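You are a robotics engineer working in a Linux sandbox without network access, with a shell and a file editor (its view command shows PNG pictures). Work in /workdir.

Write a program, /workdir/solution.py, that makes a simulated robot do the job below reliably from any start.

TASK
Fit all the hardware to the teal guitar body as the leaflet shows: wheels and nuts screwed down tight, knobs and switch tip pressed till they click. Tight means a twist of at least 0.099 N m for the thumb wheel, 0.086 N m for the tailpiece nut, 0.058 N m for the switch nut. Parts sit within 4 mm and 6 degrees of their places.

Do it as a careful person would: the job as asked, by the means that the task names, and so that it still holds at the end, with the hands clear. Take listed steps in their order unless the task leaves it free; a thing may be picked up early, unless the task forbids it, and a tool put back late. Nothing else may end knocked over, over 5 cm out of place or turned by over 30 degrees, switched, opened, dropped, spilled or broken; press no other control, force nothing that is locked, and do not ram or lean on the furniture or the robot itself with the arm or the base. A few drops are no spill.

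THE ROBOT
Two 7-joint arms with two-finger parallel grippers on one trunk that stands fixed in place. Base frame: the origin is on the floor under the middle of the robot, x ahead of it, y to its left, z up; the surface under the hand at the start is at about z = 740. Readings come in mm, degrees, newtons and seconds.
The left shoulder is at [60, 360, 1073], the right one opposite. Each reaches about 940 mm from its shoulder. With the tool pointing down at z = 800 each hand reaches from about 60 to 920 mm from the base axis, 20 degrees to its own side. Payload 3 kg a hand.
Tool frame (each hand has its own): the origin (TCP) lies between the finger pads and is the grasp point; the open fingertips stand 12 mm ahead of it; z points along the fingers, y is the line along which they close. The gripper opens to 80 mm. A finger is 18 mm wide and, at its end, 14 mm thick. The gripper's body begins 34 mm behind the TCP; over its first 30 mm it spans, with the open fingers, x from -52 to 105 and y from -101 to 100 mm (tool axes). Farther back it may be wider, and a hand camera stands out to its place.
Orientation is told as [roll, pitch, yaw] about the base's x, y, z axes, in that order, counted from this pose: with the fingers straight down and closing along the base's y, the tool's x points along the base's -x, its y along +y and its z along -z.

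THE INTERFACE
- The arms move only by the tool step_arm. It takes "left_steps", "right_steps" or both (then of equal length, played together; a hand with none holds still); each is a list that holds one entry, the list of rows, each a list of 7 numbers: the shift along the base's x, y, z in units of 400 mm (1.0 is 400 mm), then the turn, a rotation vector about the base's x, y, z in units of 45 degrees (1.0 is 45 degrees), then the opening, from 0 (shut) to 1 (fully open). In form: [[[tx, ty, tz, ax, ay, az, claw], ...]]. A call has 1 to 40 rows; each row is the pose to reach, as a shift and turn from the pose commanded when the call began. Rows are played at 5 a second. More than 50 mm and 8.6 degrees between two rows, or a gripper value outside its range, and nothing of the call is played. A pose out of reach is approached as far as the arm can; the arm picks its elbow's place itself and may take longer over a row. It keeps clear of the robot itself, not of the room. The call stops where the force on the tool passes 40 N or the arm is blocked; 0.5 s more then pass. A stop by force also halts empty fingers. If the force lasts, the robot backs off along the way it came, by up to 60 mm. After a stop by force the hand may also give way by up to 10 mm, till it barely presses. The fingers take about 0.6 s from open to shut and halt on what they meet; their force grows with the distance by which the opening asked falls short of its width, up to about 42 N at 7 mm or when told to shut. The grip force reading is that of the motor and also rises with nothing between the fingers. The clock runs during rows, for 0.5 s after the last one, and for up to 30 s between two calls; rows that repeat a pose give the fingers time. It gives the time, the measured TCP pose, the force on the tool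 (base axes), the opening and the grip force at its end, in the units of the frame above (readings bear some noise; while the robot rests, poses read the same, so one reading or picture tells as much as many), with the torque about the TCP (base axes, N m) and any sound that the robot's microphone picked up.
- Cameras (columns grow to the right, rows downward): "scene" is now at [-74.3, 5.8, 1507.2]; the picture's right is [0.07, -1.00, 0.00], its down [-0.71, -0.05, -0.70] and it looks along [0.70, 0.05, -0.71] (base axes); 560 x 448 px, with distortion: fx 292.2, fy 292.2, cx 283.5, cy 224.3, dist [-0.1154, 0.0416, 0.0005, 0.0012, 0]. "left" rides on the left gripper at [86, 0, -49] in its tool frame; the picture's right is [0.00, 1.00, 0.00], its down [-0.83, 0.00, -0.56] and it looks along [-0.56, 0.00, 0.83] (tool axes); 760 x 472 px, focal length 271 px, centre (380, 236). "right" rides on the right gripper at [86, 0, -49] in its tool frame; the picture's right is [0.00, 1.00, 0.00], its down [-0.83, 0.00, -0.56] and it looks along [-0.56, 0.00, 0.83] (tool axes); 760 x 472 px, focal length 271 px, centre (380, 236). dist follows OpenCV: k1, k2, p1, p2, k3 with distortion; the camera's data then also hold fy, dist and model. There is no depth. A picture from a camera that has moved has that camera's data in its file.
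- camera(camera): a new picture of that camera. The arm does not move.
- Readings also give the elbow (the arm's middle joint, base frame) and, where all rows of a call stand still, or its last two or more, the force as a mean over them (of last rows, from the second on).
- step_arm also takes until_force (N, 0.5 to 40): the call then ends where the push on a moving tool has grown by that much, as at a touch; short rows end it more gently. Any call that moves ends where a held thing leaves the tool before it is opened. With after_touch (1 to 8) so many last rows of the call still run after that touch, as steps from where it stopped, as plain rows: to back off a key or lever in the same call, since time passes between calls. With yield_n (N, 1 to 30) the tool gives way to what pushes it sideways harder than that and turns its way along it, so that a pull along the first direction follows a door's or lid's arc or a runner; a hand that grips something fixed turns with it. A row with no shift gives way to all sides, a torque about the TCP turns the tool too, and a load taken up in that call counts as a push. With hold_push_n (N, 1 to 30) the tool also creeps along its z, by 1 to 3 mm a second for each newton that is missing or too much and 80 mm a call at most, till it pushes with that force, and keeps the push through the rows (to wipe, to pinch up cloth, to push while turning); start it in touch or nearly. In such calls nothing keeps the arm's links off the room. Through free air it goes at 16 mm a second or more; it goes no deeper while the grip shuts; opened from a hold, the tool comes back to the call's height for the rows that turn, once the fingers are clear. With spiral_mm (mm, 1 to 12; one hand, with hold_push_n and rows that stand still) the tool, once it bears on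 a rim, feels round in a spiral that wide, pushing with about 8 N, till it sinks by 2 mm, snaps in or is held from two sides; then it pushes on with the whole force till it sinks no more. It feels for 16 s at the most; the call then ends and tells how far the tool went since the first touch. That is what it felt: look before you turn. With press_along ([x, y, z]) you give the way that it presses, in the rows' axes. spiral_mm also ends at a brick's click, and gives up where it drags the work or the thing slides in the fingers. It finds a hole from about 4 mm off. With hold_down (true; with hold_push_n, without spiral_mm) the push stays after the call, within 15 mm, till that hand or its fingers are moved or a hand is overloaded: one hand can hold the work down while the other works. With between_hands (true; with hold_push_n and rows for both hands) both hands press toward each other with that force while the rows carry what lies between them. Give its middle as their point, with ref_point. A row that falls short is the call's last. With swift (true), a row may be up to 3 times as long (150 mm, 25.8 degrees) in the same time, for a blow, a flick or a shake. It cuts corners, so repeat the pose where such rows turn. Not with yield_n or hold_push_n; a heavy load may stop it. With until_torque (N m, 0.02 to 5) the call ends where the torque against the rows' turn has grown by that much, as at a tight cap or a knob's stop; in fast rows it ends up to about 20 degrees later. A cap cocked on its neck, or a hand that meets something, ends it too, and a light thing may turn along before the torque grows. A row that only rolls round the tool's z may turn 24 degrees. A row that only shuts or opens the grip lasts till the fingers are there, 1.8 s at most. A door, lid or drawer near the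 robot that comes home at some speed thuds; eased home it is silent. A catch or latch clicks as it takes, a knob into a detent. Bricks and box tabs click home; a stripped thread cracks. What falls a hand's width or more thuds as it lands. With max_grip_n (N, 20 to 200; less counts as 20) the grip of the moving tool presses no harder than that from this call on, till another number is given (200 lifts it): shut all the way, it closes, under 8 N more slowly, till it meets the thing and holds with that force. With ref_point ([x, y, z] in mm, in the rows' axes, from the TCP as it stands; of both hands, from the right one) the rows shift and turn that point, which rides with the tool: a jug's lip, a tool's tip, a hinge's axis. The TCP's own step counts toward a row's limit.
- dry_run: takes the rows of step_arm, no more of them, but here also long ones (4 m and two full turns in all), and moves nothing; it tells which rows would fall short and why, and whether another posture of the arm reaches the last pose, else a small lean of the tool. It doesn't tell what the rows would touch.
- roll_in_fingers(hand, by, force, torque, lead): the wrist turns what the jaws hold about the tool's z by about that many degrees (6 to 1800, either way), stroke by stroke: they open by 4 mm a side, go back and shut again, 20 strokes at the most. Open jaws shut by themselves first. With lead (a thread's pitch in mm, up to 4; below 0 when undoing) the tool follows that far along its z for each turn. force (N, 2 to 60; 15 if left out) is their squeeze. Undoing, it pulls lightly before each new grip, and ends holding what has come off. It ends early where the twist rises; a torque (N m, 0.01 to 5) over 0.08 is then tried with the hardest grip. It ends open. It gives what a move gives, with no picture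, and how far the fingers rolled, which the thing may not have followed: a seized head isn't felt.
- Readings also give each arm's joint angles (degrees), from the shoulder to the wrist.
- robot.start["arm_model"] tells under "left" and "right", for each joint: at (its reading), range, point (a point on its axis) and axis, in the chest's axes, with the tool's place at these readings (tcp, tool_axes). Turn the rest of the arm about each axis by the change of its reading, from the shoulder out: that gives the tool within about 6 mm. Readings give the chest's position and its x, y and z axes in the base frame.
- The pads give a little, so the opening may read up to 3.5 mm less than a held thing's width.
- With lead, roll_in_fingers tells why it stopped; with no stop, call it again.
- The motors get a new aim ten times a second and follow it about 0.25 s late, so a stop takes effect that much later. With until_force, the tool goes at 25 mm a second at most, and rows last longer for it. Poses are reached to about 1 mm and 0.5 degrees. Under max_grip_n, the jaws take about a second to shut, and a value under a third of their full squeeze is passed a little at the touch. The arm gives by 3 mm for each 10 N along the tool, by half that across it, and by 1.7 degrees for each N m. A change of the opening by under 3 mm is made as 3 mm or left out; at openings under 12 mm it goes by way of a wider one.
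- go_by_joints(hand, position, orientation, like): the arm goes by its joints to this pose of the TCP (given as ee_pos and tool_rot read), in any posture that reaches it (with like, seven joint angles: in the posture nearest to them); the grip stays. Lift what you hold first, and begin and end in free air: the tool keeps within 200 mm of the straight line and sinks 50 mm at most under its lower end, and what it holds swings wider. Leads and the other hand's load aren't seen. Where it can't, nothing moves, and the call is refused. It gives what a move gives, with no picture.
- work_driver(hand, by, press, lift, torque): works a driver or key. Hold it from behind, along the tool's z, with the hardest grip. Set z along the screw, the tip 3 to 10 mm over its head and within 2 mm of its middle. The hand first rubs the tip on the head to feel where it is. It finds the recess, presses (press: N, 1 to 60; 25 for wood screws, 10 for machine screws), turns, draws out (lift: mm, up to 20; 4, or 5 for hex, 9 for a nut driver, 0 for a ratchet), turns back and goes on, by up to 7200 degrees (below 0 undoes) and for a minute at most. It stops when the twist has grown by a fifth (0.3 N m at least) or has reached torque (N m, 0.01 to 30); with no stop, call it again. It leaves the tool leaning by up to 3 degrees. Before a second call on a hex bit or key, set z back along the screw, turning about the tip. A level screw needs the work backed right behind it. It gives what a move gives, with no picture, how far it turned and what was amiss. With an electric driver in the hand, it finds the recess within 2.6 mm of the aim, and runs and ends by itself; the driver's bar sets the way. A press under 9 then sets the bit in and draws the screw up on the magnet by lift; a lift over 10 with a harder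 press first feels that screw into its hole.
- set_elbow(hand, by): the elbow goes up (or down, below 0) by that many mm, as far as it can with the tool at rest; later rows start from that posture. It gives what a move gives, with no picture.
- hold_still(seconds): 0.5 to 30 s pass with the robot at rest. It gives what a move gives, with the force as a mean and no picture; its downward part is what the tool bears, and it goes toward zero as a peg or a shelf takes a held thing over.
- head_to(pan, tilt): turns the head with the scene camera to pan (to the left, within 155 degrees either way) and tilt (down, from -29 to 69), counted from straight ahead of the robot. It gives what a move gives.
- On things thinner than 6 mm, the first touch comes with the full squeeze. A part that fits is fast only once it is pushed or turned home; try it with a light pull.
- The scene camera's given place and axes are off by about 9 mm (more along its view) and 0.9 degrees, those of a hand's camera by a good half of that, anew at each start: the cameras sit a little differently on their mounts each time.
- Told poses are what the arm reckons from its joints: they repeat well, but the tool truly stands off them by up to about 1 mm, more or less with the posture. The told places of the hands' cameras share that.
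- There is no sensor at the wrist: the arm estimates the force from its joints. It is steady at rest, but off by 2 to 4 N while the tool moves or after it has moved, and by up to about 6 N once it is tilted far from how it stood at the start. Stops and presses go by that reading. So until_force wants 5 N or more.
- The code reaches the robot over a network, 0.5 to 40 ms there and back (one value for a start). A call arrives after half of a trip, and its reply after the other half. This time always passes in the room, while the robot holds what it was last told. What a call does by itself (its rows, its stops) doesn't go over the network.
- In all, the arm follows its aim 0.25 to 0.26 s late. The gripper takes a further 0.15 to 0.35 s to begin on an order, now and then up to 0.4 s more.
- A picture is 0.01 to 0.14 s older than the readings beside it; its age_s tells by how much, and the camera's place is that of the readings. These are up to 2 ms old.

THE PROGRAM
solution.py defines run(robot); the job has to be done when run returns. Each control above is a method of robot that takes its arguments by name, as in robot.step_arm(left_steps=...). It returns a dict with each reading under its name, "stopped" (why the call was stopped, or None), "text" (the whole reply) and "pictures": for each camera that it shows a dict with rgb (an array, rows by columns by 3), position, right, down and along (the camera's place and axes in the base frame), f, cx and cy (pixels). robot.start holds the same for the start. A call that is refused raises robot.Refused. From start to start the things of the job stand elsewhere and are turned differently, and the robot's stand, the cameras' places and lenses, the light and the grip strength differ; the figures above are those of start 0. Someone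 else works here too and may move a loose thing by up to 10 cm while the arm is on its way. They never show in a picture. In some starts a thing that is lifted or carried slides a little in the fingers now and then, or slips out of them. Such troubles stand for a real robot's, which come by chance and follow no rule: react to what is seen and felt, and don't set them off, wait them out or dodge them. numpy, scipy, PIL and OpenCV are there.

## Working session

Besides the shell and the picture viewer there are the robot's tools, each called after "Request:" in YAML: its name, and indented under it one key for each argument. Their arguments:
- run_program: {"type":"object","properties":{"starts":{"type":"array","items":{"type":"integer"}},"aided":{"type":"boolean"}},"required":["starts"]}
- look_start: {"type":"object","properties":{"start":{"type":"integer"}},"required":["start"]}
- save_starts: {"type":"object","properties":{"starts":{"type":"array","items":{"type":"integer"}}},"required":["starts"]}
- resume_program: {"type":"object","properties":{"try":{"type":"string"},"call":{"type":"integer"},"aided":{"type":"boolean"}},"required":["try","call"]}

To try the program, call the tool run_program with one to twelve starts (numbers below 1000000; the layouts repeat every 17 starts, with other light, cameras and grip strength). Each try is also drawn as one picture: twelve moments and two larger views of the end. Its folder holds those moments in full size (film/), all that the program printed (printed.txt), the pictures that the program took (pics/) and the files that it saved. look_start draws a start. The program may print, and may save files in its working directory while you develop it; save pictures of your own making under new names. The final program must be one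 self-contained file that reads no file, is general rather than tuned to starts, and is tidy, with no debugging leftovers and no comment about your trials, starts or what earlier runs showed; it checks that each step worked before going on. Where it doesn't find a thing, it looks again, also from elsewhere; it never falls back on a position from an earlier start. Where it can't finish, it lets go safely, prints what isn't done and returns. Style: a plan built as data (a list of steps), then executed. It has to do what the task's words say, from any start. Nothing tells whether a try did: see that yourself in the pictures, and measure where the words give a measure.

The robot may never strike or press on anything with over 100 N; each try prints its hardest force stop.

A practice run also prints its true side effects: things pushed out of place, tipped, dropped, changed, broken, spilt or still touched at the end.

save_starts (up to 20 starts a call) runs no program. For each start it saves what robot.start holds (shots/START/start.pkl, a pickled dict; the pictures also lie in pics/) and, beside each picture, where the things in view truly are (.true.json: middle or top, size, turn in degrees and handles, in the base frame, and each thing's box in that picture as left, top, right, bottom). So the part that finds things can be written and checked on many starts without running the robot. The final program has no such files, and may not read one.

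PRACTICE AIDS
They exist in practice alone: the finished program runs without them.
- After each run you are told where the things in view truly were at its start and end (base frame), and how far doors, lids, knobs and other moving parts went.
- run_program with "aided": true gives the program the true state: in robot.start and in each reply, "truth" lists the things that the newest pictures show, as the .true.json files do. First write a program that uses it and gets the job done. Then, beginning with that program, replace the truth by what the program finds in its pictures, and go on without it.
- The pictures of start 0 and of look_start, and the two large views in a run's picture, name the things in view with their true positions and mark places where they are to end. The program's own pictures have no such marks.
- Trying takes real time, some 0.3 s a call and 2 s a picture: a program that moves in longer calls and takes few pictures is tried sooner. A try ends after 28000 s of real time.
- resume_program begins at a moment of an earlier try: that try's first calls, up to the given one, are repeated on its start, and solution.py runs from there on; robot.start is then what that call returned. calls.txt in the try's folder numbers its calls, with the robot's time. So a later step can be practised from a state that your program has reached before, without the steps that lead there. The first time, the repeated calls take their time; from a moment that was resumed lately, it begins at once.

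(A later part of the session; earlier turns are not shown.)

```bash
cd /workdir && ls && wc -l src/*.py debug.py && cat src/00_head.py src/10_geometry.py src/20_model.py
```

```text
build.sh
cal1.pkl
cal1.py
cal2.pkl
cal2.py
cal3.pkl
cal3.py
cal4.py
debug.py
ed.py
ex1.py
ex2.py
ex3.py
ex4.py
ex5.py
ex6.py
ex7.py
ex8.py
fitg.py
geo.py
gfit.pkl
lg.sh
lib0.py
lib1.py
main.py
mounts.pkl
off.py
par.sh
pics
runs
sheet.py
shots
solution.py
src
start0
t1.py
t10.py
t11.py
t12.py
t13.py
t14.py
t15.py
t16.py
t2.py
t3.py
t4.py
t5.py
t6.py
t7.py
t8.py
t9.py
v
vlib.py
   16 src/00_head.py
  189 src/10_geometry.py
  165 src/20_model.py
  109 src/30_view.py
  137 src/40_find.py
  120 src/45_parts.py
   35 src/47_room.py
  144 src/50_arm.py
  217 src/60_bench.py
  420 src/70_job.py
   72 debug.py
 1624 total
"""Fits the hardware to the guitar body as the leaflet shows.

Lengths are in mm, angles in degrees, forces in N and twists in N m.
"""
import contextlib
import copy
import functools
import itertools
from dataclasses import dataclass, field, replace

import cv2
import numpy as np
from scipy import ndimage
from scipy.interpolate import CubicSpline
from scipy.spatial.transform import Rotation

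# ---------------------------------------------------------------------------------------------
# Poses and solids
# ---------------------------------------------------------------------------------------------


def pose(at=(0, 0, 0), yaw=0.0, pitch=0.0):
    """The 4 x 4 pose at a point, pitched about y and then turned about z."""
    cy, sy = np.cos(np.radians(yaw)), np.sin(np.radians(yaw))
    cp, sp = np.cos(np.radians(pitch)), np.sin(np.radians(pitch))
    return np.array([[cy * cp, -sy, cy * sp, at[0]], [sy * cp, cy, sy * sp, at[1]],
                     [-sp, 0, cp, at[2]], [0, 0, 0, 1.0]])


def nudge(step):
    """The pose of a shift and a rotation vector."""
    result = pose(step[:3])
    result[:3, :3] = Rotation.from_rotvec(step[3:6], degrees=True).as_matrix()
    return result


def tool_pose(aim):
    """The tool's pose at an aim (x, y, z, yaw, pitch). A positive pitch raises the camera's side."""
    return pose(aim[:3], *aim[3:]) * (-1, 1, -1, 1)


def aim_of(tool):
    return np.r_[tool[:3, 3], heading(tool), np.degrees(np.arctan2(tool[2, 0], -tool[2, 2]))]


def between(aims, stride, swing):
    """The stations after the first aim, at most a stride and a swing apart, along straight legs."""
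    stations = []
    for a, b in zip(aims, aims[1:]):
        count = int(max(np.linalg.norm((b - a)[:3]) / stride, np.linalg.norm((b - a)[3:]) / swing)) + 1
        stations += list(np.linspace(a, b, count + 1)[1:])
    return stations


def carry(frame, points):
    """Points given in a frame, told in its parent."""
    return np.asarray(points, float) @ frame[:3, :3].T + frame[:3, 3]


def within(frame, points):
    """Points given in a frame's parent, told in the frame."""
    return (np.asarray(points, float) - frame[:3, 3]) @ frame[:3, :3]


def heading(frame):
    return np.degrees(np.arctan2(-frame[0, 1], frame[1, 1]))


def wrap(angle, period=360.0):
    return (angle + period / 2) % period - period / 2


def apart(a, b):
    """The level distance between two points."""
    return float(np.hypot(a[0] - b[0], a[1] - b[1]))


def line(a, b, spacing=3.0):
    """Points along a straight edge, and its direction at each."""
    a, b = np.asarray(a, float), np.asarray(b, float)
    length = np.linalg.norm(b - a)
    count = max(2, round(length / spacing))
    share = (np.arange(count)[:, None] + 0.5) / count
    return np.hstack([a + (b - a) * share, np.tile((b - a) / length, (count, 1))])


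def circle(x, y, z, radius):
    turn = np.linspace(0, 2 * np.pi, max(10, round(2.6 * radius)), endpoint=False)
    cos, sin = np.cos(turn), np.sin(turn)
    return np.c_[x + radius * cos, y + radius * sin, z + 0 * cos, -sin, cos, 0 * cos]


def rectangle(x, y, z, length, width, spacing=3.0):
    corners = [(x + a * length / 2, y + b * width / 2, z) for a, b in ((-1, -1), (1, -1), (1, 1), (-1, 1))]
    return np.vstack([line(corners[i - 1], corners[i], spacing) for i in range(4)])


def loop(corners, spacing=2.5):
    """Points evenly spread round a closed polygon, and its direction at each."""
    sides = np.roll(corners, -1, axis=0) - corners
    lengths = np.linalg.norm(sides, axis=1)
    starts = np.cumsum(lengths) - lengths
    stations = np.arange(spacing / 2, lengths.sum(), spacing)
    side = np.searchsorted(starts, stations, side='right') - 1
    ways = sides[side] / lengths[side, None]
    return np.hstack([corners[side] + ways * (stations - starts[side])[:, None], ways])


def moved(frame, edges):
    """Edge points (place and direction) given in a frame, told in its parent."""
    return np.hstack([carry(frame, edges[:, :3]), edges[:, 3:] @ frame[:3, :3].T])


class Solid:
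    """A box (length, width, height) or a drum (diameter, height) that stands on its frame.

    From the height `shoulder` up it narrows, by `inset` all round. Marks are edges on its two ends.
    """

    def __init__(self, size, frame=None, shoulder=0.0, inset=0.0, marks=(), marks_below=()):
        self.size, self.shoulder, self.inset = size, shoulder, inset
        self.marks, self.marks_below = marks, marks_below
        self.frame = np.eye(4) if frame is None else frame
        self.round, self.height = len(size) == 2, size[-1]
        self.half = np.array([size[0], size[-2], size[-1]]) / 2

    def placed(self, frame):
        result = copy.copy(self)
        result.frame = frame @ self.frame
        return result

    def rim(self, z, inset=0.0):
        x, y = self.half[:2] - inset
        return circle(0, 0, z, x) if self.round else rectangle(0, 0, z, 2 * x, 2 * y)

    def corners(self):
        turn = np.linspace(0, 2 * np.pi, 32, endpoint=False)
        unit = np.c_[np.cos(turn), np.sin(turn)] if self.round else np.array([(1, 1), (1, -1), (-1, 1), (-1, -1)])
        return np.vstack([np.c_[unit * (self.half[:2] - inset), np.full(len(unit), z)]
                          for z, inset in ((0, 0), (self.shoulder, 0), (self.height, self.inset))])

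    def edges(self, eye):
        """The edges seen from the eye: the outline, the creases within it and the marks."""
        eye = within(self.frame, eye)
        sight = (0, 0, self.half[2]) - eye
        sight /= np.linalg.norm(sight)
        corners = self.corners()
        flat = (corners - eye) / ((corners - eye) @ sight)[:, None] @ np.linalg.svd(sight[None])[2][1:].T
        hull = corners[cv2.convexHull(flat.astype(np.float32), returnPoints=False)[:, 0]]
        creases, marks = np.zeros((2, 0, 6))
        for z, inset, seen, extra in ((0, 0, eye[2] < 0, self.marks_below),
                                      (self.height, self.inset, eye[2] > self.height, self.marks)):
            if seen:
                rim = self.rim(z, inset)
                creases = rim[rim[:, 4] * (eye[0] - rim[:, 0]) > rim[:, 3] * (eye[1] - rim[:, 1])]
                marks = np.vstack([marks, *extra])
        return [moved(self.frame, edges) for edges in (loop(hull), creases, marks)]

    def hides(self, points, eye, margin=-0.3):
        """Which of the points lie behind or within the solid, grown by the margin."""
        start = within(self.frame, points) - [0, 0, self.half[2]]
        way = within(self.frame, eye) - [0, 0, self.half[2]] - start
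        way = np.where(np.abs(way) < 1e-9, 1e-9, way)
        half = self.half + margin
        ends = np.sort([(-half - start) / way, (half - start) / way], axis=0)
        enter, leave = np.maximum(ends[0].max(1), 0), np.minimum(ends[1].min(1), 1)
        hidden = enter < leave
        if self.round:
            nearest = np.clip(-(start * way)[:, :2].sum(1) / (way[:, :2] ** 2).sum(1), enter, leave)
            hidden &= np.linalg.norm((start + nearest[:, None] * way)[:, :2], axis=1) < half[0]
        return hidden

    def distance(self, points):
        """How far the points are from the solid; negative within it."""
        local = np.abs(within(self.frame, points) - [0, 0, self.half[2]])
        if self.round:
            return outside_by(np.c_[np.hypot(local[:, 0], local[:, 1]), local[:, 2]] - self.half[1:])
        return outside_by(local - self.half)

    def surface(self, spacing):
        """Points spread over its faces."""
        axes = [np.linspace(-half, half, int(2 * half / spacing) + 2) for half in self.half]
        points = np.stack(np.meshgrid(*axes), -1).reshape(-1, 3)
        points = points[np.isclose(np.abs(points), self.half).any(1)]
        if self.round:
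            points[:, :2] *= (np.abs(points[:, :2]).max(1) / (np.hypot(*points[:, :2].T) + 1e-9))[:, None]
        return carry(self.frame, points + (0, 0, self.half[2]))


def outside_by(beyond):
    """The signed distances of points that lie by these amounts beyond faces at right angles."""
    return np.linalg.norm(np.maximum(beyond, 0), axis=1) + np.minimum(beyond.max(1), 0)


def span(x, y, z):
    """The box between the given bounds."""
    return Solid((abs(x[1] - x[0]), abs(y[1] - y[0]), abs(z[1] - z[0])), pose((np.mean(x), np.mean(y), min(z))))


def unhidden(edges, eye, solids, margin=-0.3):
    for solid in solids:
        edges = edges[~solid.hides(edges[:, :3], eye, margin)]
    return edges


# ---------------------------------------------------------------------------------------------
# The robot's hand, the body and the hardware
# ---------------------------------------------------------------------------------------------

TABLE, BODY_TOP = 740.0, 782.0
HAND_CAMERA = np.array([[0, -0.8273, -0.5618, 86], [1, 0, 0, 0], [0, -0.5618, 0.8273, -49], [0, 0, 0, 1]])
MOUNT_SPREAD = (3, 3, 3, 0.5, 0.5, 0.5)
EDGE_STRENGTH = 0.4
FINGERTIP, FINGER_WIDTH = 12.2, 18.0
PALM = [span((-23, 23), (-101, 101), (-95, -37)), span((-52, -23), (-18, 18), (-88, -45)),
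        span((23, 85), (-8, 8), (-88, -58)), span((-12, 12), (-12, 12), (-25, 0)).placed(HAND_CAMERA),
        span((-28, 28), (-95, 95), (-160, -95)), Solid((92, 188), pose((0, 0, -292)))]


def finger_solids(gap, tip=10.0):
    return [span((-9, 9), (side * (gap / 2 + inner), side * (gap / 2 + outer)), z) for side in (1, -1)
            for inner, outer, z in ((0, 14, (-6, tip)), (8, 22, (-16, -6)), (0, 26, (-40, -16)))]


@functools.lru_cache(maxsize=None)
def hand_points(gap):
    """Points spread over the hand, in the tool's frame."""
    return np.vstack([solid.surface(6) for solid in finger_solids(gap, FINGERTIP)]
                     + [solid.surface(10) for solid in PALM])


def fingers_below(pitch):
    """How far the fingers reach below the TCP."""
    return FINGERTIP * np.cos(np.radians(pitch)) + FINGER_WIDTH / 2 * abs(np.sin(np.radians(pitch)))


def pad_edges(gap):
    """The edges of the dark finger pads that the hand's camera sees, in the tool's frame."""
    lines = (((8.8, 9.35, 7), (8.8, 9.35, -4)), ((8.8, 2, 9.45), (8.8, 13, 9.45)),
             ((8.8, 1.5, -5.7), (8.8, 7.5, -5.7)), ((-8.8, 1.5, -5.7), (-8.8, 7, -5.7)),
             ((6, 8.1, -6), (-6, 8.1, -6)))
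    return np.vstack([line(*[(x, side * (gap / 2 + y), z) for x, y, z in ends], spacing=1.5)
                      for side in (1, -1) for ends in lines])


# The body's frame lies on its top face, in the middle of the bridge cavity, with x toward the neck.
POSTS, STUDS, SWITCH = ((-55, 37), (-55, -37)), ((-107, 41), (-107, -41)), (125, 86)
INNER_SHAFTS, OUTER_SHAFTS = ((-33, -96), (-111, -88)), ((-76.6, -124.7), (-151, -100))
CONTOUR = np.array([
    (179.5, 28.5), (175.0, 50.0), (180.5, 73.2), (192.8, 87.8), (196.6, 98.7), (187.4, 114.2),
    (161.0, 119.0), (124.8, 118.7), (92.5, 109.8), (63.0, 103.3), (33.2, 108.9), (-6.7, 124.8),
    (-47.0, 139.1), (-87.0, 147.3), (-126.8, 140.4), (-155.5, 124.5), (-175.2, 90.4), (-184.9, 50.2),
    (-187.8, 0.0), (-184.8, -50.1), (-175.4, -90.4), (-156.2, -126.4), (-127.1, -143.2), (-87.0, -149.8),
    (-47.0, -141.2), (-7.2, -126.4), (32.9, -109.8), (63.0, -102.6), (92.6, -109.0), (129.0, -114.3),
    (156.8, -109.7), (170.3, -94.1), (161.5, -73.8), (157.5, -58.0), (165.9, -42.7), (175.5, -27.7)])
RECESSES = np.vstack([rectangle(0, 0, 0, 40, 72), rectangle(82, 0, 0, 40, 72), line((125, -25, 0), (125, 25, 0)),
                      line((125, 27, 0), (170, 27, 0)), line((125, -27, 0), (170, -27, 0))])
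FITTINGS = [Solid(size, pose((*at, 0))) for places, sizes in (
    (POSTS, ((12, 2.5), (5, 26))), (STUDS, ((16, 2.5), (8, 24))), ((SWITCH,), ((12, 11), (3.6, 28))),
    (INNER_SHAFTS + OUTER_SHAFTS, ((12, 2.5), (5.7, 14)))) for at in places for size in sizes]


def smooth_contour():
    run_length = np.r_[0, np.cumsum(np.linalg.norm(np.diff(CONTOUR, axis=0), axis=1))]
    spline, stations = CubicSpline(run_length, np.c_[CONTOUR, np.full(len(CONTOUR), -1.6)]), np.arange(0, run_length[-1], 7)
    return np.hstack([spline(stations), spline(stations, 1)])


OUTLINE = smooth_contour()
OFF_OUTLINE = np.array([[-cv2.pointPolygonTest(OUTLINE[:, :2].astype(np.float32), (x, y), True)
                         for y in range(-300, 301, 4)] for x in range(-300, 301, 4)])

# The leaflet's frame lies on the table under the middle of its lower edge. It leans back by 30 degrees.
LEAFLET_FACE = pose((0, 0, 6), pitch=30)
LEAFLET_EDGES = moved(LEAFLET_FACE, np.vstack(
    [line((0, -202, z), (0, 202, z), 12) for z in (0, 96, 183, 271, 297)]
    + [line((0, y, z), (0, y, 271), 8) for y, z in ((-210, 0), (-101, 96), (0, 8), (101, 96), (210, 0))]))

# The ways a colour may look, as bounds on log ratios to the surroundings. Gold tops may glare white.
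COLOURS = {
    'black': [{'darkest': (-9, -0.45), 'warmth': (-9, 0.15)}],
    'gold': [{'warmth': (0.3, 9), 'redness': (-9, 0.25)}, {'top': (0.25, 9), 'warmth': (-9, 0.05)}],
    'cream': [{'top': (0.12, 9), 'warmth': (-9, 0.27)}],
    'chrome': [{'top': (-0.45, 9), 'warmth': (-9, 0.17)}],
    'orange': [{'redness': (0.38, 9)}]}


@dataclass(frozen=True, eq=False)
class Kind:
    """A kind of part. Its frame lies in the middle of its underside, with x along its length.

    `hold` is the TCP's height over what it lies on, `rest` the way it lies, and `stand` the
    height of the stand that it may lie on.
    """
    name: str
    solid: Solid
    colour: str
    hold: float = 13.0
    rest: np.ndarray = field(default_factory=pose)
    stand: float = 0.0

    @property
    def lies(self):
        return self.rest[2, 2] < 0.5

    @property
    def turns(self):
        """The period of its yaw as it lies on the table, or 0 where the yaw doesn't matter."""
        return 360 if self.lies else 0 if self.solid.round else 180


def pierced(size, radius, places=((0, 0),), **shape):
    return Solid(size, marks=[circle(x, y, size[-1], radius) for x, y in places], **shape)


POLES = list(itertools.product(np.linspace(-25, 25, 6), (-9, 9)))
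KNOB = Solid((24.5, 16), shoulder=7, inset=1.1)
TAILPIECE = Kind('tailpiece', pierced((103.7, 17.8, 11.8), 4.75, ((-41, 0), (41, 0))), 'gold')
BRIDGE = Kind('bridge', pierced((91.7, 14, 9.5), 3.2, ((-37, 0), (37, 0))), 'gold')
BLACK_PICKUP = Kind('black pickup', pierced((69.3, 37.3, 30), 2.4, POLES, shoulder=29, inset=0.8), 'black', 31)
GOLD_PICKUP = Kind('gold pickup', Solid((69.3, 37.3, 30), shoulder=29, inset=0.8), 'gold', 31)
PICKUP_RING = Kind('pickup ring', Solid((89.3, 49.3, 8), marks=[rectangle(0, 0, 8, 72, 40)]), 'cream')
WHEEL = Kind('thumb wheel', pierced((21.6, 8), 2.8), 'gold')
TAILPIECE_NUT = Kind('tailpiece nut', pierced((21.6, 10.7), 4.3), 'black')
SWITCH_RING = Kind('switch ring', pierced((36, 2), 6.55), 'cream', 8, stand=18)
SWITCH_NUT = Kind('switch nut', pierced((20, 8), 6.2), 'chrome')
SWITCH_TIP = Kind('switch tip', Solid((12, 18), shoulder=14.5, inset=2, marks_below=[circle(0, 0, 0, 2.1)]),
                  'orange', rest=pose((-9, 0, 6), pitch=90))
CREAM_KNOB = Kind('cream knob', KNOB, 'cream', 16)
BLACK_KNOB = Kind('black knob', KNOB, 'black', 16)
KINDS = (TAILPIECE, BRIDGE, BLACK_PICKUP, GOLD_PICKUP, PICKUP_RING, WHEEL, TAILPIECE_NUT, SWITCH_RING,
         SWITCH_NUT, SWITCH_TIP, CREAM_KNOB, BLACK_KNOB)


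@dataclass(frozen=True, eq=False)
class Step:
    """Puts a part at its place on the body, and screws or presses it home if that is asked.

    The heights are of the part's underside over the body's top: where it meets what it goes
    over or into (`entry`), where it comes to rest by itself (`start`) and where it is home (`seat`).
    """
    kind: Kind
    place: tuple
    entry: float
    start: float
    seat: float
    finish: str = 'rest'
    lead: float = 0.0
    tight: float = 0.0

    def frame(self, height, yaw=90.0):
        return pose((*self.place, height), yaw)


PLAN = [
    Step(TAILPIECE, (-107, 0), 24, 3, 3),
    *(Step(WHEEL, post, 26, 7.4, 2.5, 'screw', lead=0.8, tight=0.099) for post in POSTS),
    Step(BRIDGE, (-55, 0), 26, 10.5, 10.5),
    *(Step(TAILPIECE_NUT, stud, 24, 22.2, 14.7, 'screw', lead=1.25, tight=0.086) for stud in STUDS),
    Step(BLACK_PICKUP, (0, 0), 0, -16, -16),
    Step(GOLD_PICKUP, (82, 0), 0, -16, -16),
    Step(PICKUP_RING, (0, 0), 14, 0, 0),
    Step(PICKUP_RING, (82, 0), 14, 0, 0),
    Step(SWITCH_RING, SWITCH, 11, 0, 0),
    Step(SWITCH_NUT, SWITCH, 11, 8, 2, 'screw', lead=1.0, tight=0.058),
    Step(SWITCH_TIP, SWITCH, 28, 22, 16.5, 'press'),
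    *(Step(CREAM_KNOB, shaft, 15, 4.5, 3, 'press') for shaft in INNER_SHAFTS),
    *(Step(BLACK_KNOB, shaft, 15, 4.5, 3, 'press') for shaft in OUTER_SHAFTS)]
```

```bash
cd /workdir && cat src/50_arm.py src/60_bench.py
```

```text
# ---------------------------------------------------------------------------------------------
# The arms
# ---------------------------------------------------------------------------------------------

FULL_GRIP, FIRM_GRIP, LIGHT_GRIP = 200, 34, 20
TOUCH = 7.0


class Trouble(Exception):
    """Something didn't go as it should."""


class Arm:
    """One arm. `held` is the part in its fingers, in the tool's frame."""

    def __init__(self, robot, side):
        self.robot, self.side, self.sign = robot, side, 1 if side == 'left' else -1
        self.shoulder = np.array([60, 360 * self.sign, 1073])
        self.mid_wrist = -45 * self.sign
        self.rest = np.array([330.0, 560 * self.sign, 1000, 0, 0])
        self.mount, self.held, self.clicked = np.zeros(6), None, False
        self.read(robot.start)
        self.opening = self.gap

    def read(self, reply):
        at, angles, joints, force, torque, self.gap = (reply[f'{self.side}_{name}'] for name in (
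            'ee_pos', 'tool_rot', 'joint angles', 'ft_force', 'ft_torque', 'finger_gap'))
        self.tool = pose(at)
        self.tool[:3, :3] = Rotation.from_euler('xyz', angles, degrees=True).as_matrix() * (-1, 1, -1)
        wound = self.bearing(at) + self.sign * joints[6]
        self.aim = np.r_[at, wound + wrap(angles[2] - wound), angles[1]]
        self.push, self.twist = force[2], torque[2]
        self.clicked |= any(row.startswith('heard') and ('snap' in row or 'click' in row)
                            for row in reply['text'].splitlines())

    def bearing(self, point):
        return np.degrees(np.arctan2(point[1] - self.shoulder[1], point[0] - self.shoulder[0]))

    def winding(self, aim):
        """How far the wrist is wound from the middle of its range at the aim."""
        tool = tool_pose(aim)
        wrist = carry(tool, (0, 0, -210))
        forearm = (wrist - self.shoulder - (0, 0, 0.2 * apart(wrist, self.shoulder))) @ tool[:3, :2]
        plain = aim[3] - self.bearing(wrist)
        return plain + wrap(np.degrees(np.arctan2(-forearm[1], -forearm[0])) - plain) - self.mid_wrist

    def wind(self, aim):
        """The aim, with its yaw counted as the wrist has to wind for it."""
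        return aim - (0, 0, 0, 360 * round(self.winding(aim) / 360), 0)

    def reaches(self, aim, spare=1.0):
        """Whether the aim lies within the arm's reach and the wrist's range, with something to spare."""
        tool = tool_pose(aim)
        wrist = carry(tool, (0, 0, -210)) - self.shoulder
        along = wrist @ tool[:3, 2]
        stretch = np.hypot(along, np.linalg.norm(wrist - along * tool[:3, 2]) - 88)
        return (214 + 10 * spare < stretch < 718 - 10 * spare and abs(self.winding(aim)) < 158 - 20 * spare
                and self.sign * aim[1] > -320)

    def rows(self, stations):
        """The rows that lead to the stations. A turn of over 180 degrees keeps its sense."""
        rows = []
        for aim in stations:
            turn = Rotation.from_matrix(tool_pose(aim)[:3, :3] @ self.tool[:3, :3].T).as_rotvec(degrees=True)
            if abs(aim[3] - self.aim[3]) > 150 and turn[2] * (aim[3] - self.aim[3]) < 0:
                turn *= 1 - 360 / np.linalg.norm(turn)
            rows.append([*(aim[:3] - self.aim[:3]) / 400, *turn / 45])
        return rows

    def steps(self, rows):
        return {f'{self.side}_steps': [[[*map(float, row), float(np.clip(self.opening / 80, 0, 1))] for row in rows]]}

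    def can_follow(self, aims):
        rows = self.rows(between([self.aim, *aims], 150, 45))
        return len(rows) <= 40 and 'fall short' not in self.robot.dry_run(**self.steps(rows))['text']

    def play(self, rows, **options):
        """Plays the rows, and tells whether they ran to their end."""
        try:
            reply = self.robot.step_arm(**self.steps(rows), **options)
        except self.robot.Refused as refusal:
            raise Trouble(f'a move was refused: {refusal}') from refusal
        self.read(reply)
        if self.held and self.gap < 3:
            name, self.held = self.held.kind.name, None
            raise Trouble(f'the {name} has left the fingers')
        return not reply['stopped']

    def spans(self, width, skewed=False):
        """Whether the shut fingers have a thing of that width between them."""
        return width - 4 < self.gap < width + (40 if skewed else 1.5)

    def go(self, *aims, stride=35.0, swing=8.0, **options):
        """Moves through the aims, and tells whether it did so without a stop."""
        stations = between([self.aim, *aims], stride, swing)
        return all(self.play(self.rows(stations[first:first + 25]), **options) for first in range(0, len(stations), 25))

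    def move(self, *aims, **options):
        """Moves through the aims in free air, and makes sure that it has arrived."""
        if not self.go(*aims, **options):
            raise Trouble(f'the {self.side} hand was stopped on its way')
        if np.abs(self.aim - aims[-1]).max() > 8:
            raise Trouble(f'the {self.side} hand fell short of its aim')

    def feel_to(self, *aims, stride=5.0):
        """Moves slowly through the aims till it touches something. Tells whether it met nothing."""
        return self.go(*aims, stride=stride, until_force=TOUCH)

    def roll(self, by, sink=0.0, swing=23.0):
        """Turns the upright hand about its own axis, and lets it sink as it turns."""
        last = np.r_[0, 0, -sink / 400, -self.tool[:3, 2] * by / 45]
        return self.play(np.linspace(0, last, int(abs(by) / swing) + 2)[1:])

    def stay(self, count=1, **options):
        return self.play(np.zeros((count, 6)), **options)

    def open(self, gap):
        self.held, self.opening = None, min(gap, 80.0)
        self.stay(2)

    def close(self, force=FULL_GRIP):
        self.opening = 0.0
        self.stay(3, max_grip_n=force)

    def look(self):
        self.stay()
        return View(self.robot.camera(camera=self.side)['pictures'][self.side], self.aim[:3], self.gap, self.mount)


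def camera_aim(eye, yaw, pitch):
    """The aim that brings the hand's camera to the given point."""
    return np.r_[np.subtract(eye, carry(tool_pose((0, 0, 0, yaw, pitch)), HAND_CAMERA[:3, 3])), yaw, pitch]


def backed(aim, height):
    """The aim, drawn back along the fingers till the TCP is at least at that height."""
    along = tool_pose(aim)[:3, 2]
    return aim + np.r_[along, 0, 0] * max(0.0, height - aim[2]) / along[2]


def lifted(aim, by):
    return aim + (0, 0, by, 0, 0)


# ---------------------------------------------------------------------------------------------
# What is known of the table, and planning among those things
# ---------------------------------------------------------------------------------------------

CARRY_LEVEL = BODY_TOP + 42
TIP_PITCH = 50


@dataclass(frozen=True)
class Grip:
    """A way to take a part: the tool's yaw from the part's, a skew on top of that, and its pitch."""
    turn: float
    pitch: float = 0.0
    skew: float = 0.0
    along: float = 0.0
    room: float = 7.0

    def aim(self, part):
        floor = BODY_TOP if part.middle[2] > BODY_TOP else TABLE
        lying = part.frame @ np.linalg.inv(part.kind.rest)
        x, y, base = carry(lying @ pose(yaw=self.turn), (self.along, 0, 0))
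        lowest = floor + fingers_below(self.pitch) + 0.8
        return np.array([x, y, max(base + part.kind.hold, lowest), heading(lying) + self.turn + self.skew, self.pitch])

    def opening(self, part):
        width, skew = part.solid.size[0 if self.turn % 180 else -2], np.radians(abs(self.skew))
        return min(80, round(width / np.cos(skew) + FINGER_WIDTH * np.tan(skew) + 2 * self.room))

    def held(self, part, aim):
        """The part in the tool's frame, once the fingers have closed at the aim and squared it."""
        kind, lying = part.kind, part.frame @ np.linalg.inv(part.kind.rest)
        frame = np.linalg.inv(tool_pose(aim)) @ pose(lying[:3, 3], aim[3] - (self.turn if kind.turns else 0)) @ kind.rest
        frame[1, 3] = 0
        return Part(kind, frame)


def grips_for(kind, direct):
    """Groups of grips, the plainest first. With a direct one the part can be set in as it is held."""
    length = kind.solid.size[0]
    turns = range(0, 360, 15 if not kind.turns else 180 if kind.lies or length > 72 else 90)
    if direct and kind.lies:
        return [[Grip(0, TIP_PITCH)]]
    pitches = (0, 10, -10, 20, -20) if direct else (0, 10, -10, 20, -20, 30, -28, 38, 46, 50)
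    skews = (0, 20, 35, 50) if kind.turns and not direct else (0,)
    alongs = (0,) if direct or kind.lies else (0, 15, 30) if length > 72 else (0, 6)
    ways = sorted(itertools.product(pitches, skews, alongs), key=lambda way: np.abs(way).sum())
    return [[Grip(turn, pitch, *way, room) for turn in turns for way in set(itertools.product((skew, -skew), (along, -along)))]
            for (pitch, skew, along), room in itertools.product(ways, (7, 4))]


class Bench:
    """The body, the loose parts and the fixed things, and ways for a hand among them."""

    def __init__(self):
        self.body, self.front, self.leaflet = None, None, None
        self.loose, self.fixtures, self.stands = [], [], []
        self.caution, self.out_of_reach = 1.0, []

    def furnish(self, front, leaflet, width):
        """Takes note of the wall, the sill and the leaflet with its prop, each with a margin round it."""
        self.front, self.leaflet = front, span((0, 195), (-width / 2, width / 2), (0, 300)).placed(leaflet)
        self.fixtures = [span((front + 595, 2000), (-2000, 2000), (0, 2000)),
                         span((front + 534, 2000), (leaflet[1, 3], 2000), (847, 888))]
        self.fixtures += [span((-4, depth), (-half, half), (-8, 301)).placed(leaflet @ LEAFLET_FACE)
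                          for depth, half in ((12, width / 2 + 3), (180, width / 2 - 80))]

    def note_parts(self, parts):
        """Takes these as the loose parts. A part that lies on its stand tells where that is."""
        self.loose = parts
        for part in parts:
            if part.kind.stand and abs(part.frame[2, 3] - TABLE - part.kind.stand) < 2 and part.score > 0.45:
                self.stands = [Solid(size, pose((*part.middle[:2], TABLE))) for size in ((60, 9), (24, 26))]

    @property
    def screens(self):
        """What may hide a part on the table."""
        return [span((-180, 170), (-120, 115), (TABLE - BODY_TOP, 0)).placed(self.body.frame)]

    def on_table(self, point):
        return (self.front < point[0] < self.front + 590 and abs(point[1] - self.body.frame[1, 3]) < 580
                and self.body.off_outline(point[None])[0] > 4 and self.leaflet.distance(point[None])[0] > 2)

    def on_body(self, point):
        return (self.body.off_outline(point[None])[0] < 0
                and all(solid.distance(point[None])[0] > 4 for solid in self.body.solids))

    def solids(self, without=None):
        loose = [part.solid for part in self.loose if part.score > 0.45 and part is not without]
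        return self.fixtures + self.stands + loose + (self.body.solids if self.body else [])

    def clearance(self, aims, opening, held=None, without=None):
        """The least room round the hand and what it holds, at these aims.

        Room over the table's and the body's top counts tenfold, as their heights are well known.
        """
        points = hand_points(round(opening))
        points = np.vstack([points, held.solid.surface(8)]) if held else points
        points = np.vstack([carry(tool_pose(aim), points) for aim in aims])
        low = points[points[:, 2] < CARRY_LEVEL + 10]
        rooms = [30, 10 * (points[:, 2].min() - TABLE)] + [solid.distance(points).min() for solid in self.fixtures]
        if len(low) and self.body:
            rooms.append(outside_by(np.c_[self.body.off_outline(low), 10 * (low[:, 2] - BODY_TOP)]).min())
            bounds = span(*zip(low.min(0), low.max(0)))
            rooms += [solid.distance(low).min() for solid in self.solids(without)[len(self.fixtures):]
                      if bounds.distance(solid.frame[None, :3, 3])[0] < 30 + max(solid.size)]
        return min(rooms)

    def above(self, aim, held=None):
        """The aim, drawn back till the hand and what it holds pass over everything."""
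        points = hand_points(40) if held is None else np.vstack([hand_points(40), held.solid.surface(30)])
        return backed(aim, aim[2] + CARRY_LEVEL - carry(tool_pose(aim), points)[:, 2].min())

    def approach_room(self, arm, aim, opening, without=None):
        """The room that the open hand has on its way down to the aim; -1 where it doesn't reach."""
        top = self.above(aim)
        if not (arm.reaches(aim, self.caution) and arm.reaches(top, self.caution / 2)):
            return -1
        if any(other is arm and (np.abs(goal - top) < 25).all() for other, goal in self.out_of_reach):
            return -1
        room = self.clearance([aim], opening, without=without)
        if room < 0:
            return room
        return min(room, self.clearance(between([aim, top], 20, 1), opening, without=without))

    def route(self, arm, goal, opening):
        """Aims that lead the hand from where it is to the goal, clear of everything."""
        start, level = arm.aim, max(arm.aim[2], goal[2])
        need = min(6, *(self.clearance([aim], opening, arm.held) - 1 for aim in (start, goal)))
        depths = (420, 520) if self.front is None else self.front + np.array([300, 220, 140, 60])
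        detours = [[np.r_[x, start[1], level, a[3:]], np.r_[x, goal[1], level, b[3:]]]
                   for a, b in ((start, goal), (start, start), (goal, goal)) for x in depths]
        for spare in (0.0, None):
            for detour in [[]] + detours:
                stations = between([start, *detour, goal], 20, 10)
                if ((spare is None or all(arm.reaches(aim, spare) for aim in stations))
                        and all(self.clearance([aim], opening, arm.held) >= need for aim in stations)
                        and arm.can_follow([*detour, goal])):
                    return [*detour, goal]
        self.out_of_reach.append((arm, goal))
        raise Trouble(f'no way is clear for the {arm.side} hand')

    def best_grip(self, arm, part, grips):
        """Of these grips the one with most room that winds the wrist least, or None."""
        def merit(grip):
            aim = arm.wind(grip.aim(part))
            room = self.approach_room(arm, aim, grip.opening(part))
            return -np.inf if room < 2.5 * self.caution else min(room, grip.room - 0.7) - abs(aim[3] - arm.bearing(aim)) / 150
        merits = [merit(grip) for grip in grips]
        return grips[int(np.argmax(merits))] if np.isfinite(max(merits)) else None

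    def seat_aim(self, arm, step, held, yaw, height):
        """The aim that brings the held part to a height over its place, as far as the fingers allow."""
        aim = arm.wind(aim_of(self.body.frame @ step.frame(height, yaw) @ np.linalg.inv(held.frame)))
        return lifted(aim, max(0, self.body.frame[2, 3] + fingers_below(aim[4]) + 0.9 - aim[2]))

    def seat_yaw(self, arm, step, held):
        """The yaw on the body at which that hand sets the held part in best, or None."""
        def merit(yaw):
            aim = self.seat_aim(arm, step, held, yaw, step.start)
            over = self.seat_aim(arm, step, held, yaw, CARRY_LEVEL - BODY_TOP)
            if not arm.reaches(over):
                return -np.inf
            room = self.approach_room(arm, aim, held.width + 5)
            view_off = apart(carry(pose(aim[:3], aim[3]), (60, 0, 0)), self.body.frame[:3, 3])
            return -np.inf if room < -0.9 else min(room, 7) - view_off / 60 - abs(aim[3] - arm.bearing(aim)) / 150
        yaws = range(0, 360, 15) if step.kind.solid.round else (90, 270)
        merits = [merit(yaw) for yaw in yaws]
        return yaws[int(np.argmax(merits))] if np.isfinite(max(merits)) else None

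    def direct_grip(self, arms, part, step):
        """An arm and a grip that take the part and set it in, or None."""
        for arm, grips in itertools.product(arms, grips_for(part.kind, True)):
            grip = self.best_grip(arm, part, grips)
            if grip and self.seat_yaw(arm, step, grip.held(part, grip.aim(part))) is not None:
                return arm, grip
        return None

    def put_downs(self, arm, held, near, without=None):
        """Aims at which the hand can put the held part on bare table, nearest first, and the part as it would lie."""
        kind = held.kind
        spots = level_grid((self.front + 200, self.body.frame[1, 3]), (140, 480), 28, TABLE + 4).reshape(-1, 3)
        room = np.min([self.body.off_outline(spots)] + [solid.distance(spots) for solid in (self.leaflet, *self.solids(without))], axis=0)
        room -= max(kind.solid.size) / 2
        costs = np.linalg.norm(spots[:, :2] - near[:2], axis=1) - 6 * np.minimum(room, 45)
        for spot in spots[[i for i in np.argsort(costs) if room[i] > 12]]:
            for yaw in sorted(range(-180, 180, 30), key=abs):
                part = Part(kind, pose((*spot[:2], TABLE), yaw) @ kind.rest)
                aim = arm.wind(aim_of(part.frame @ np.linalg.inv(held.frame)))
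                aim[2] = max(aim[2] + 0.3, TABLE + fingers_below(aim[4]) + 0.8)
                if arm.reaches(aim, 2) and self.approach_room(arm, aim, min(80, held.width + 20), without) > 5:
                    yield aim, part

    def fetch(self, arms, part, step):
        """An arm, a grip and an aim to put the part down at, so that it can then be set in; or None."""
        daring, others = copy.copy(self), copy.copy(self)
        daring.caution, others.loose = 0.25, [other for other in self.loose if other is not part]
        for bench, arm, grips in itertools.product((self, daring), arms, grips_for(part.kind, False)):
            grip = bench.best_grip(arm, part, grips)
            if grip is None:
                continue
            near = (part.middle + 2 * carry(self.body.frame, (*step.place, 0))) / 3
            put_downs = others.put_downs(arm, grip.held(part, grip.aim(part)), near)
            for aim, staged in itertools.islice(put_downs, 0, 600, 1 if part.kind.turns else 5):
                if others.direct_grip(arms, staged, step):
                    return arm, grip, aim
        return None

    def upright_aims(self, arm, step, height, opening):
        """The longest run of yaws at which the upright hand has room over the step's place, as aims."""
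        at = carry(self.body.frame, (*step.place, height))
        aims = [np.r_[at, arm.bearing(at) + wound, 0] for wound in arm.mid_wrist + np.arange(-144, 145, 12)]
        free = [arm.reaches(aim, 0.5) and arm.reaches(self.above(aim), 0.5)
                and self.clearance([aim, lifted(aim, 15)], opening) > 1 for aim in aims]
        runs = [[aim for aim, _ in run] for fits, run in itertools.groupby(zip(aims, free), lambda pair: pair[1]) if fits]
        return max(runs, key=len, default=[])
```

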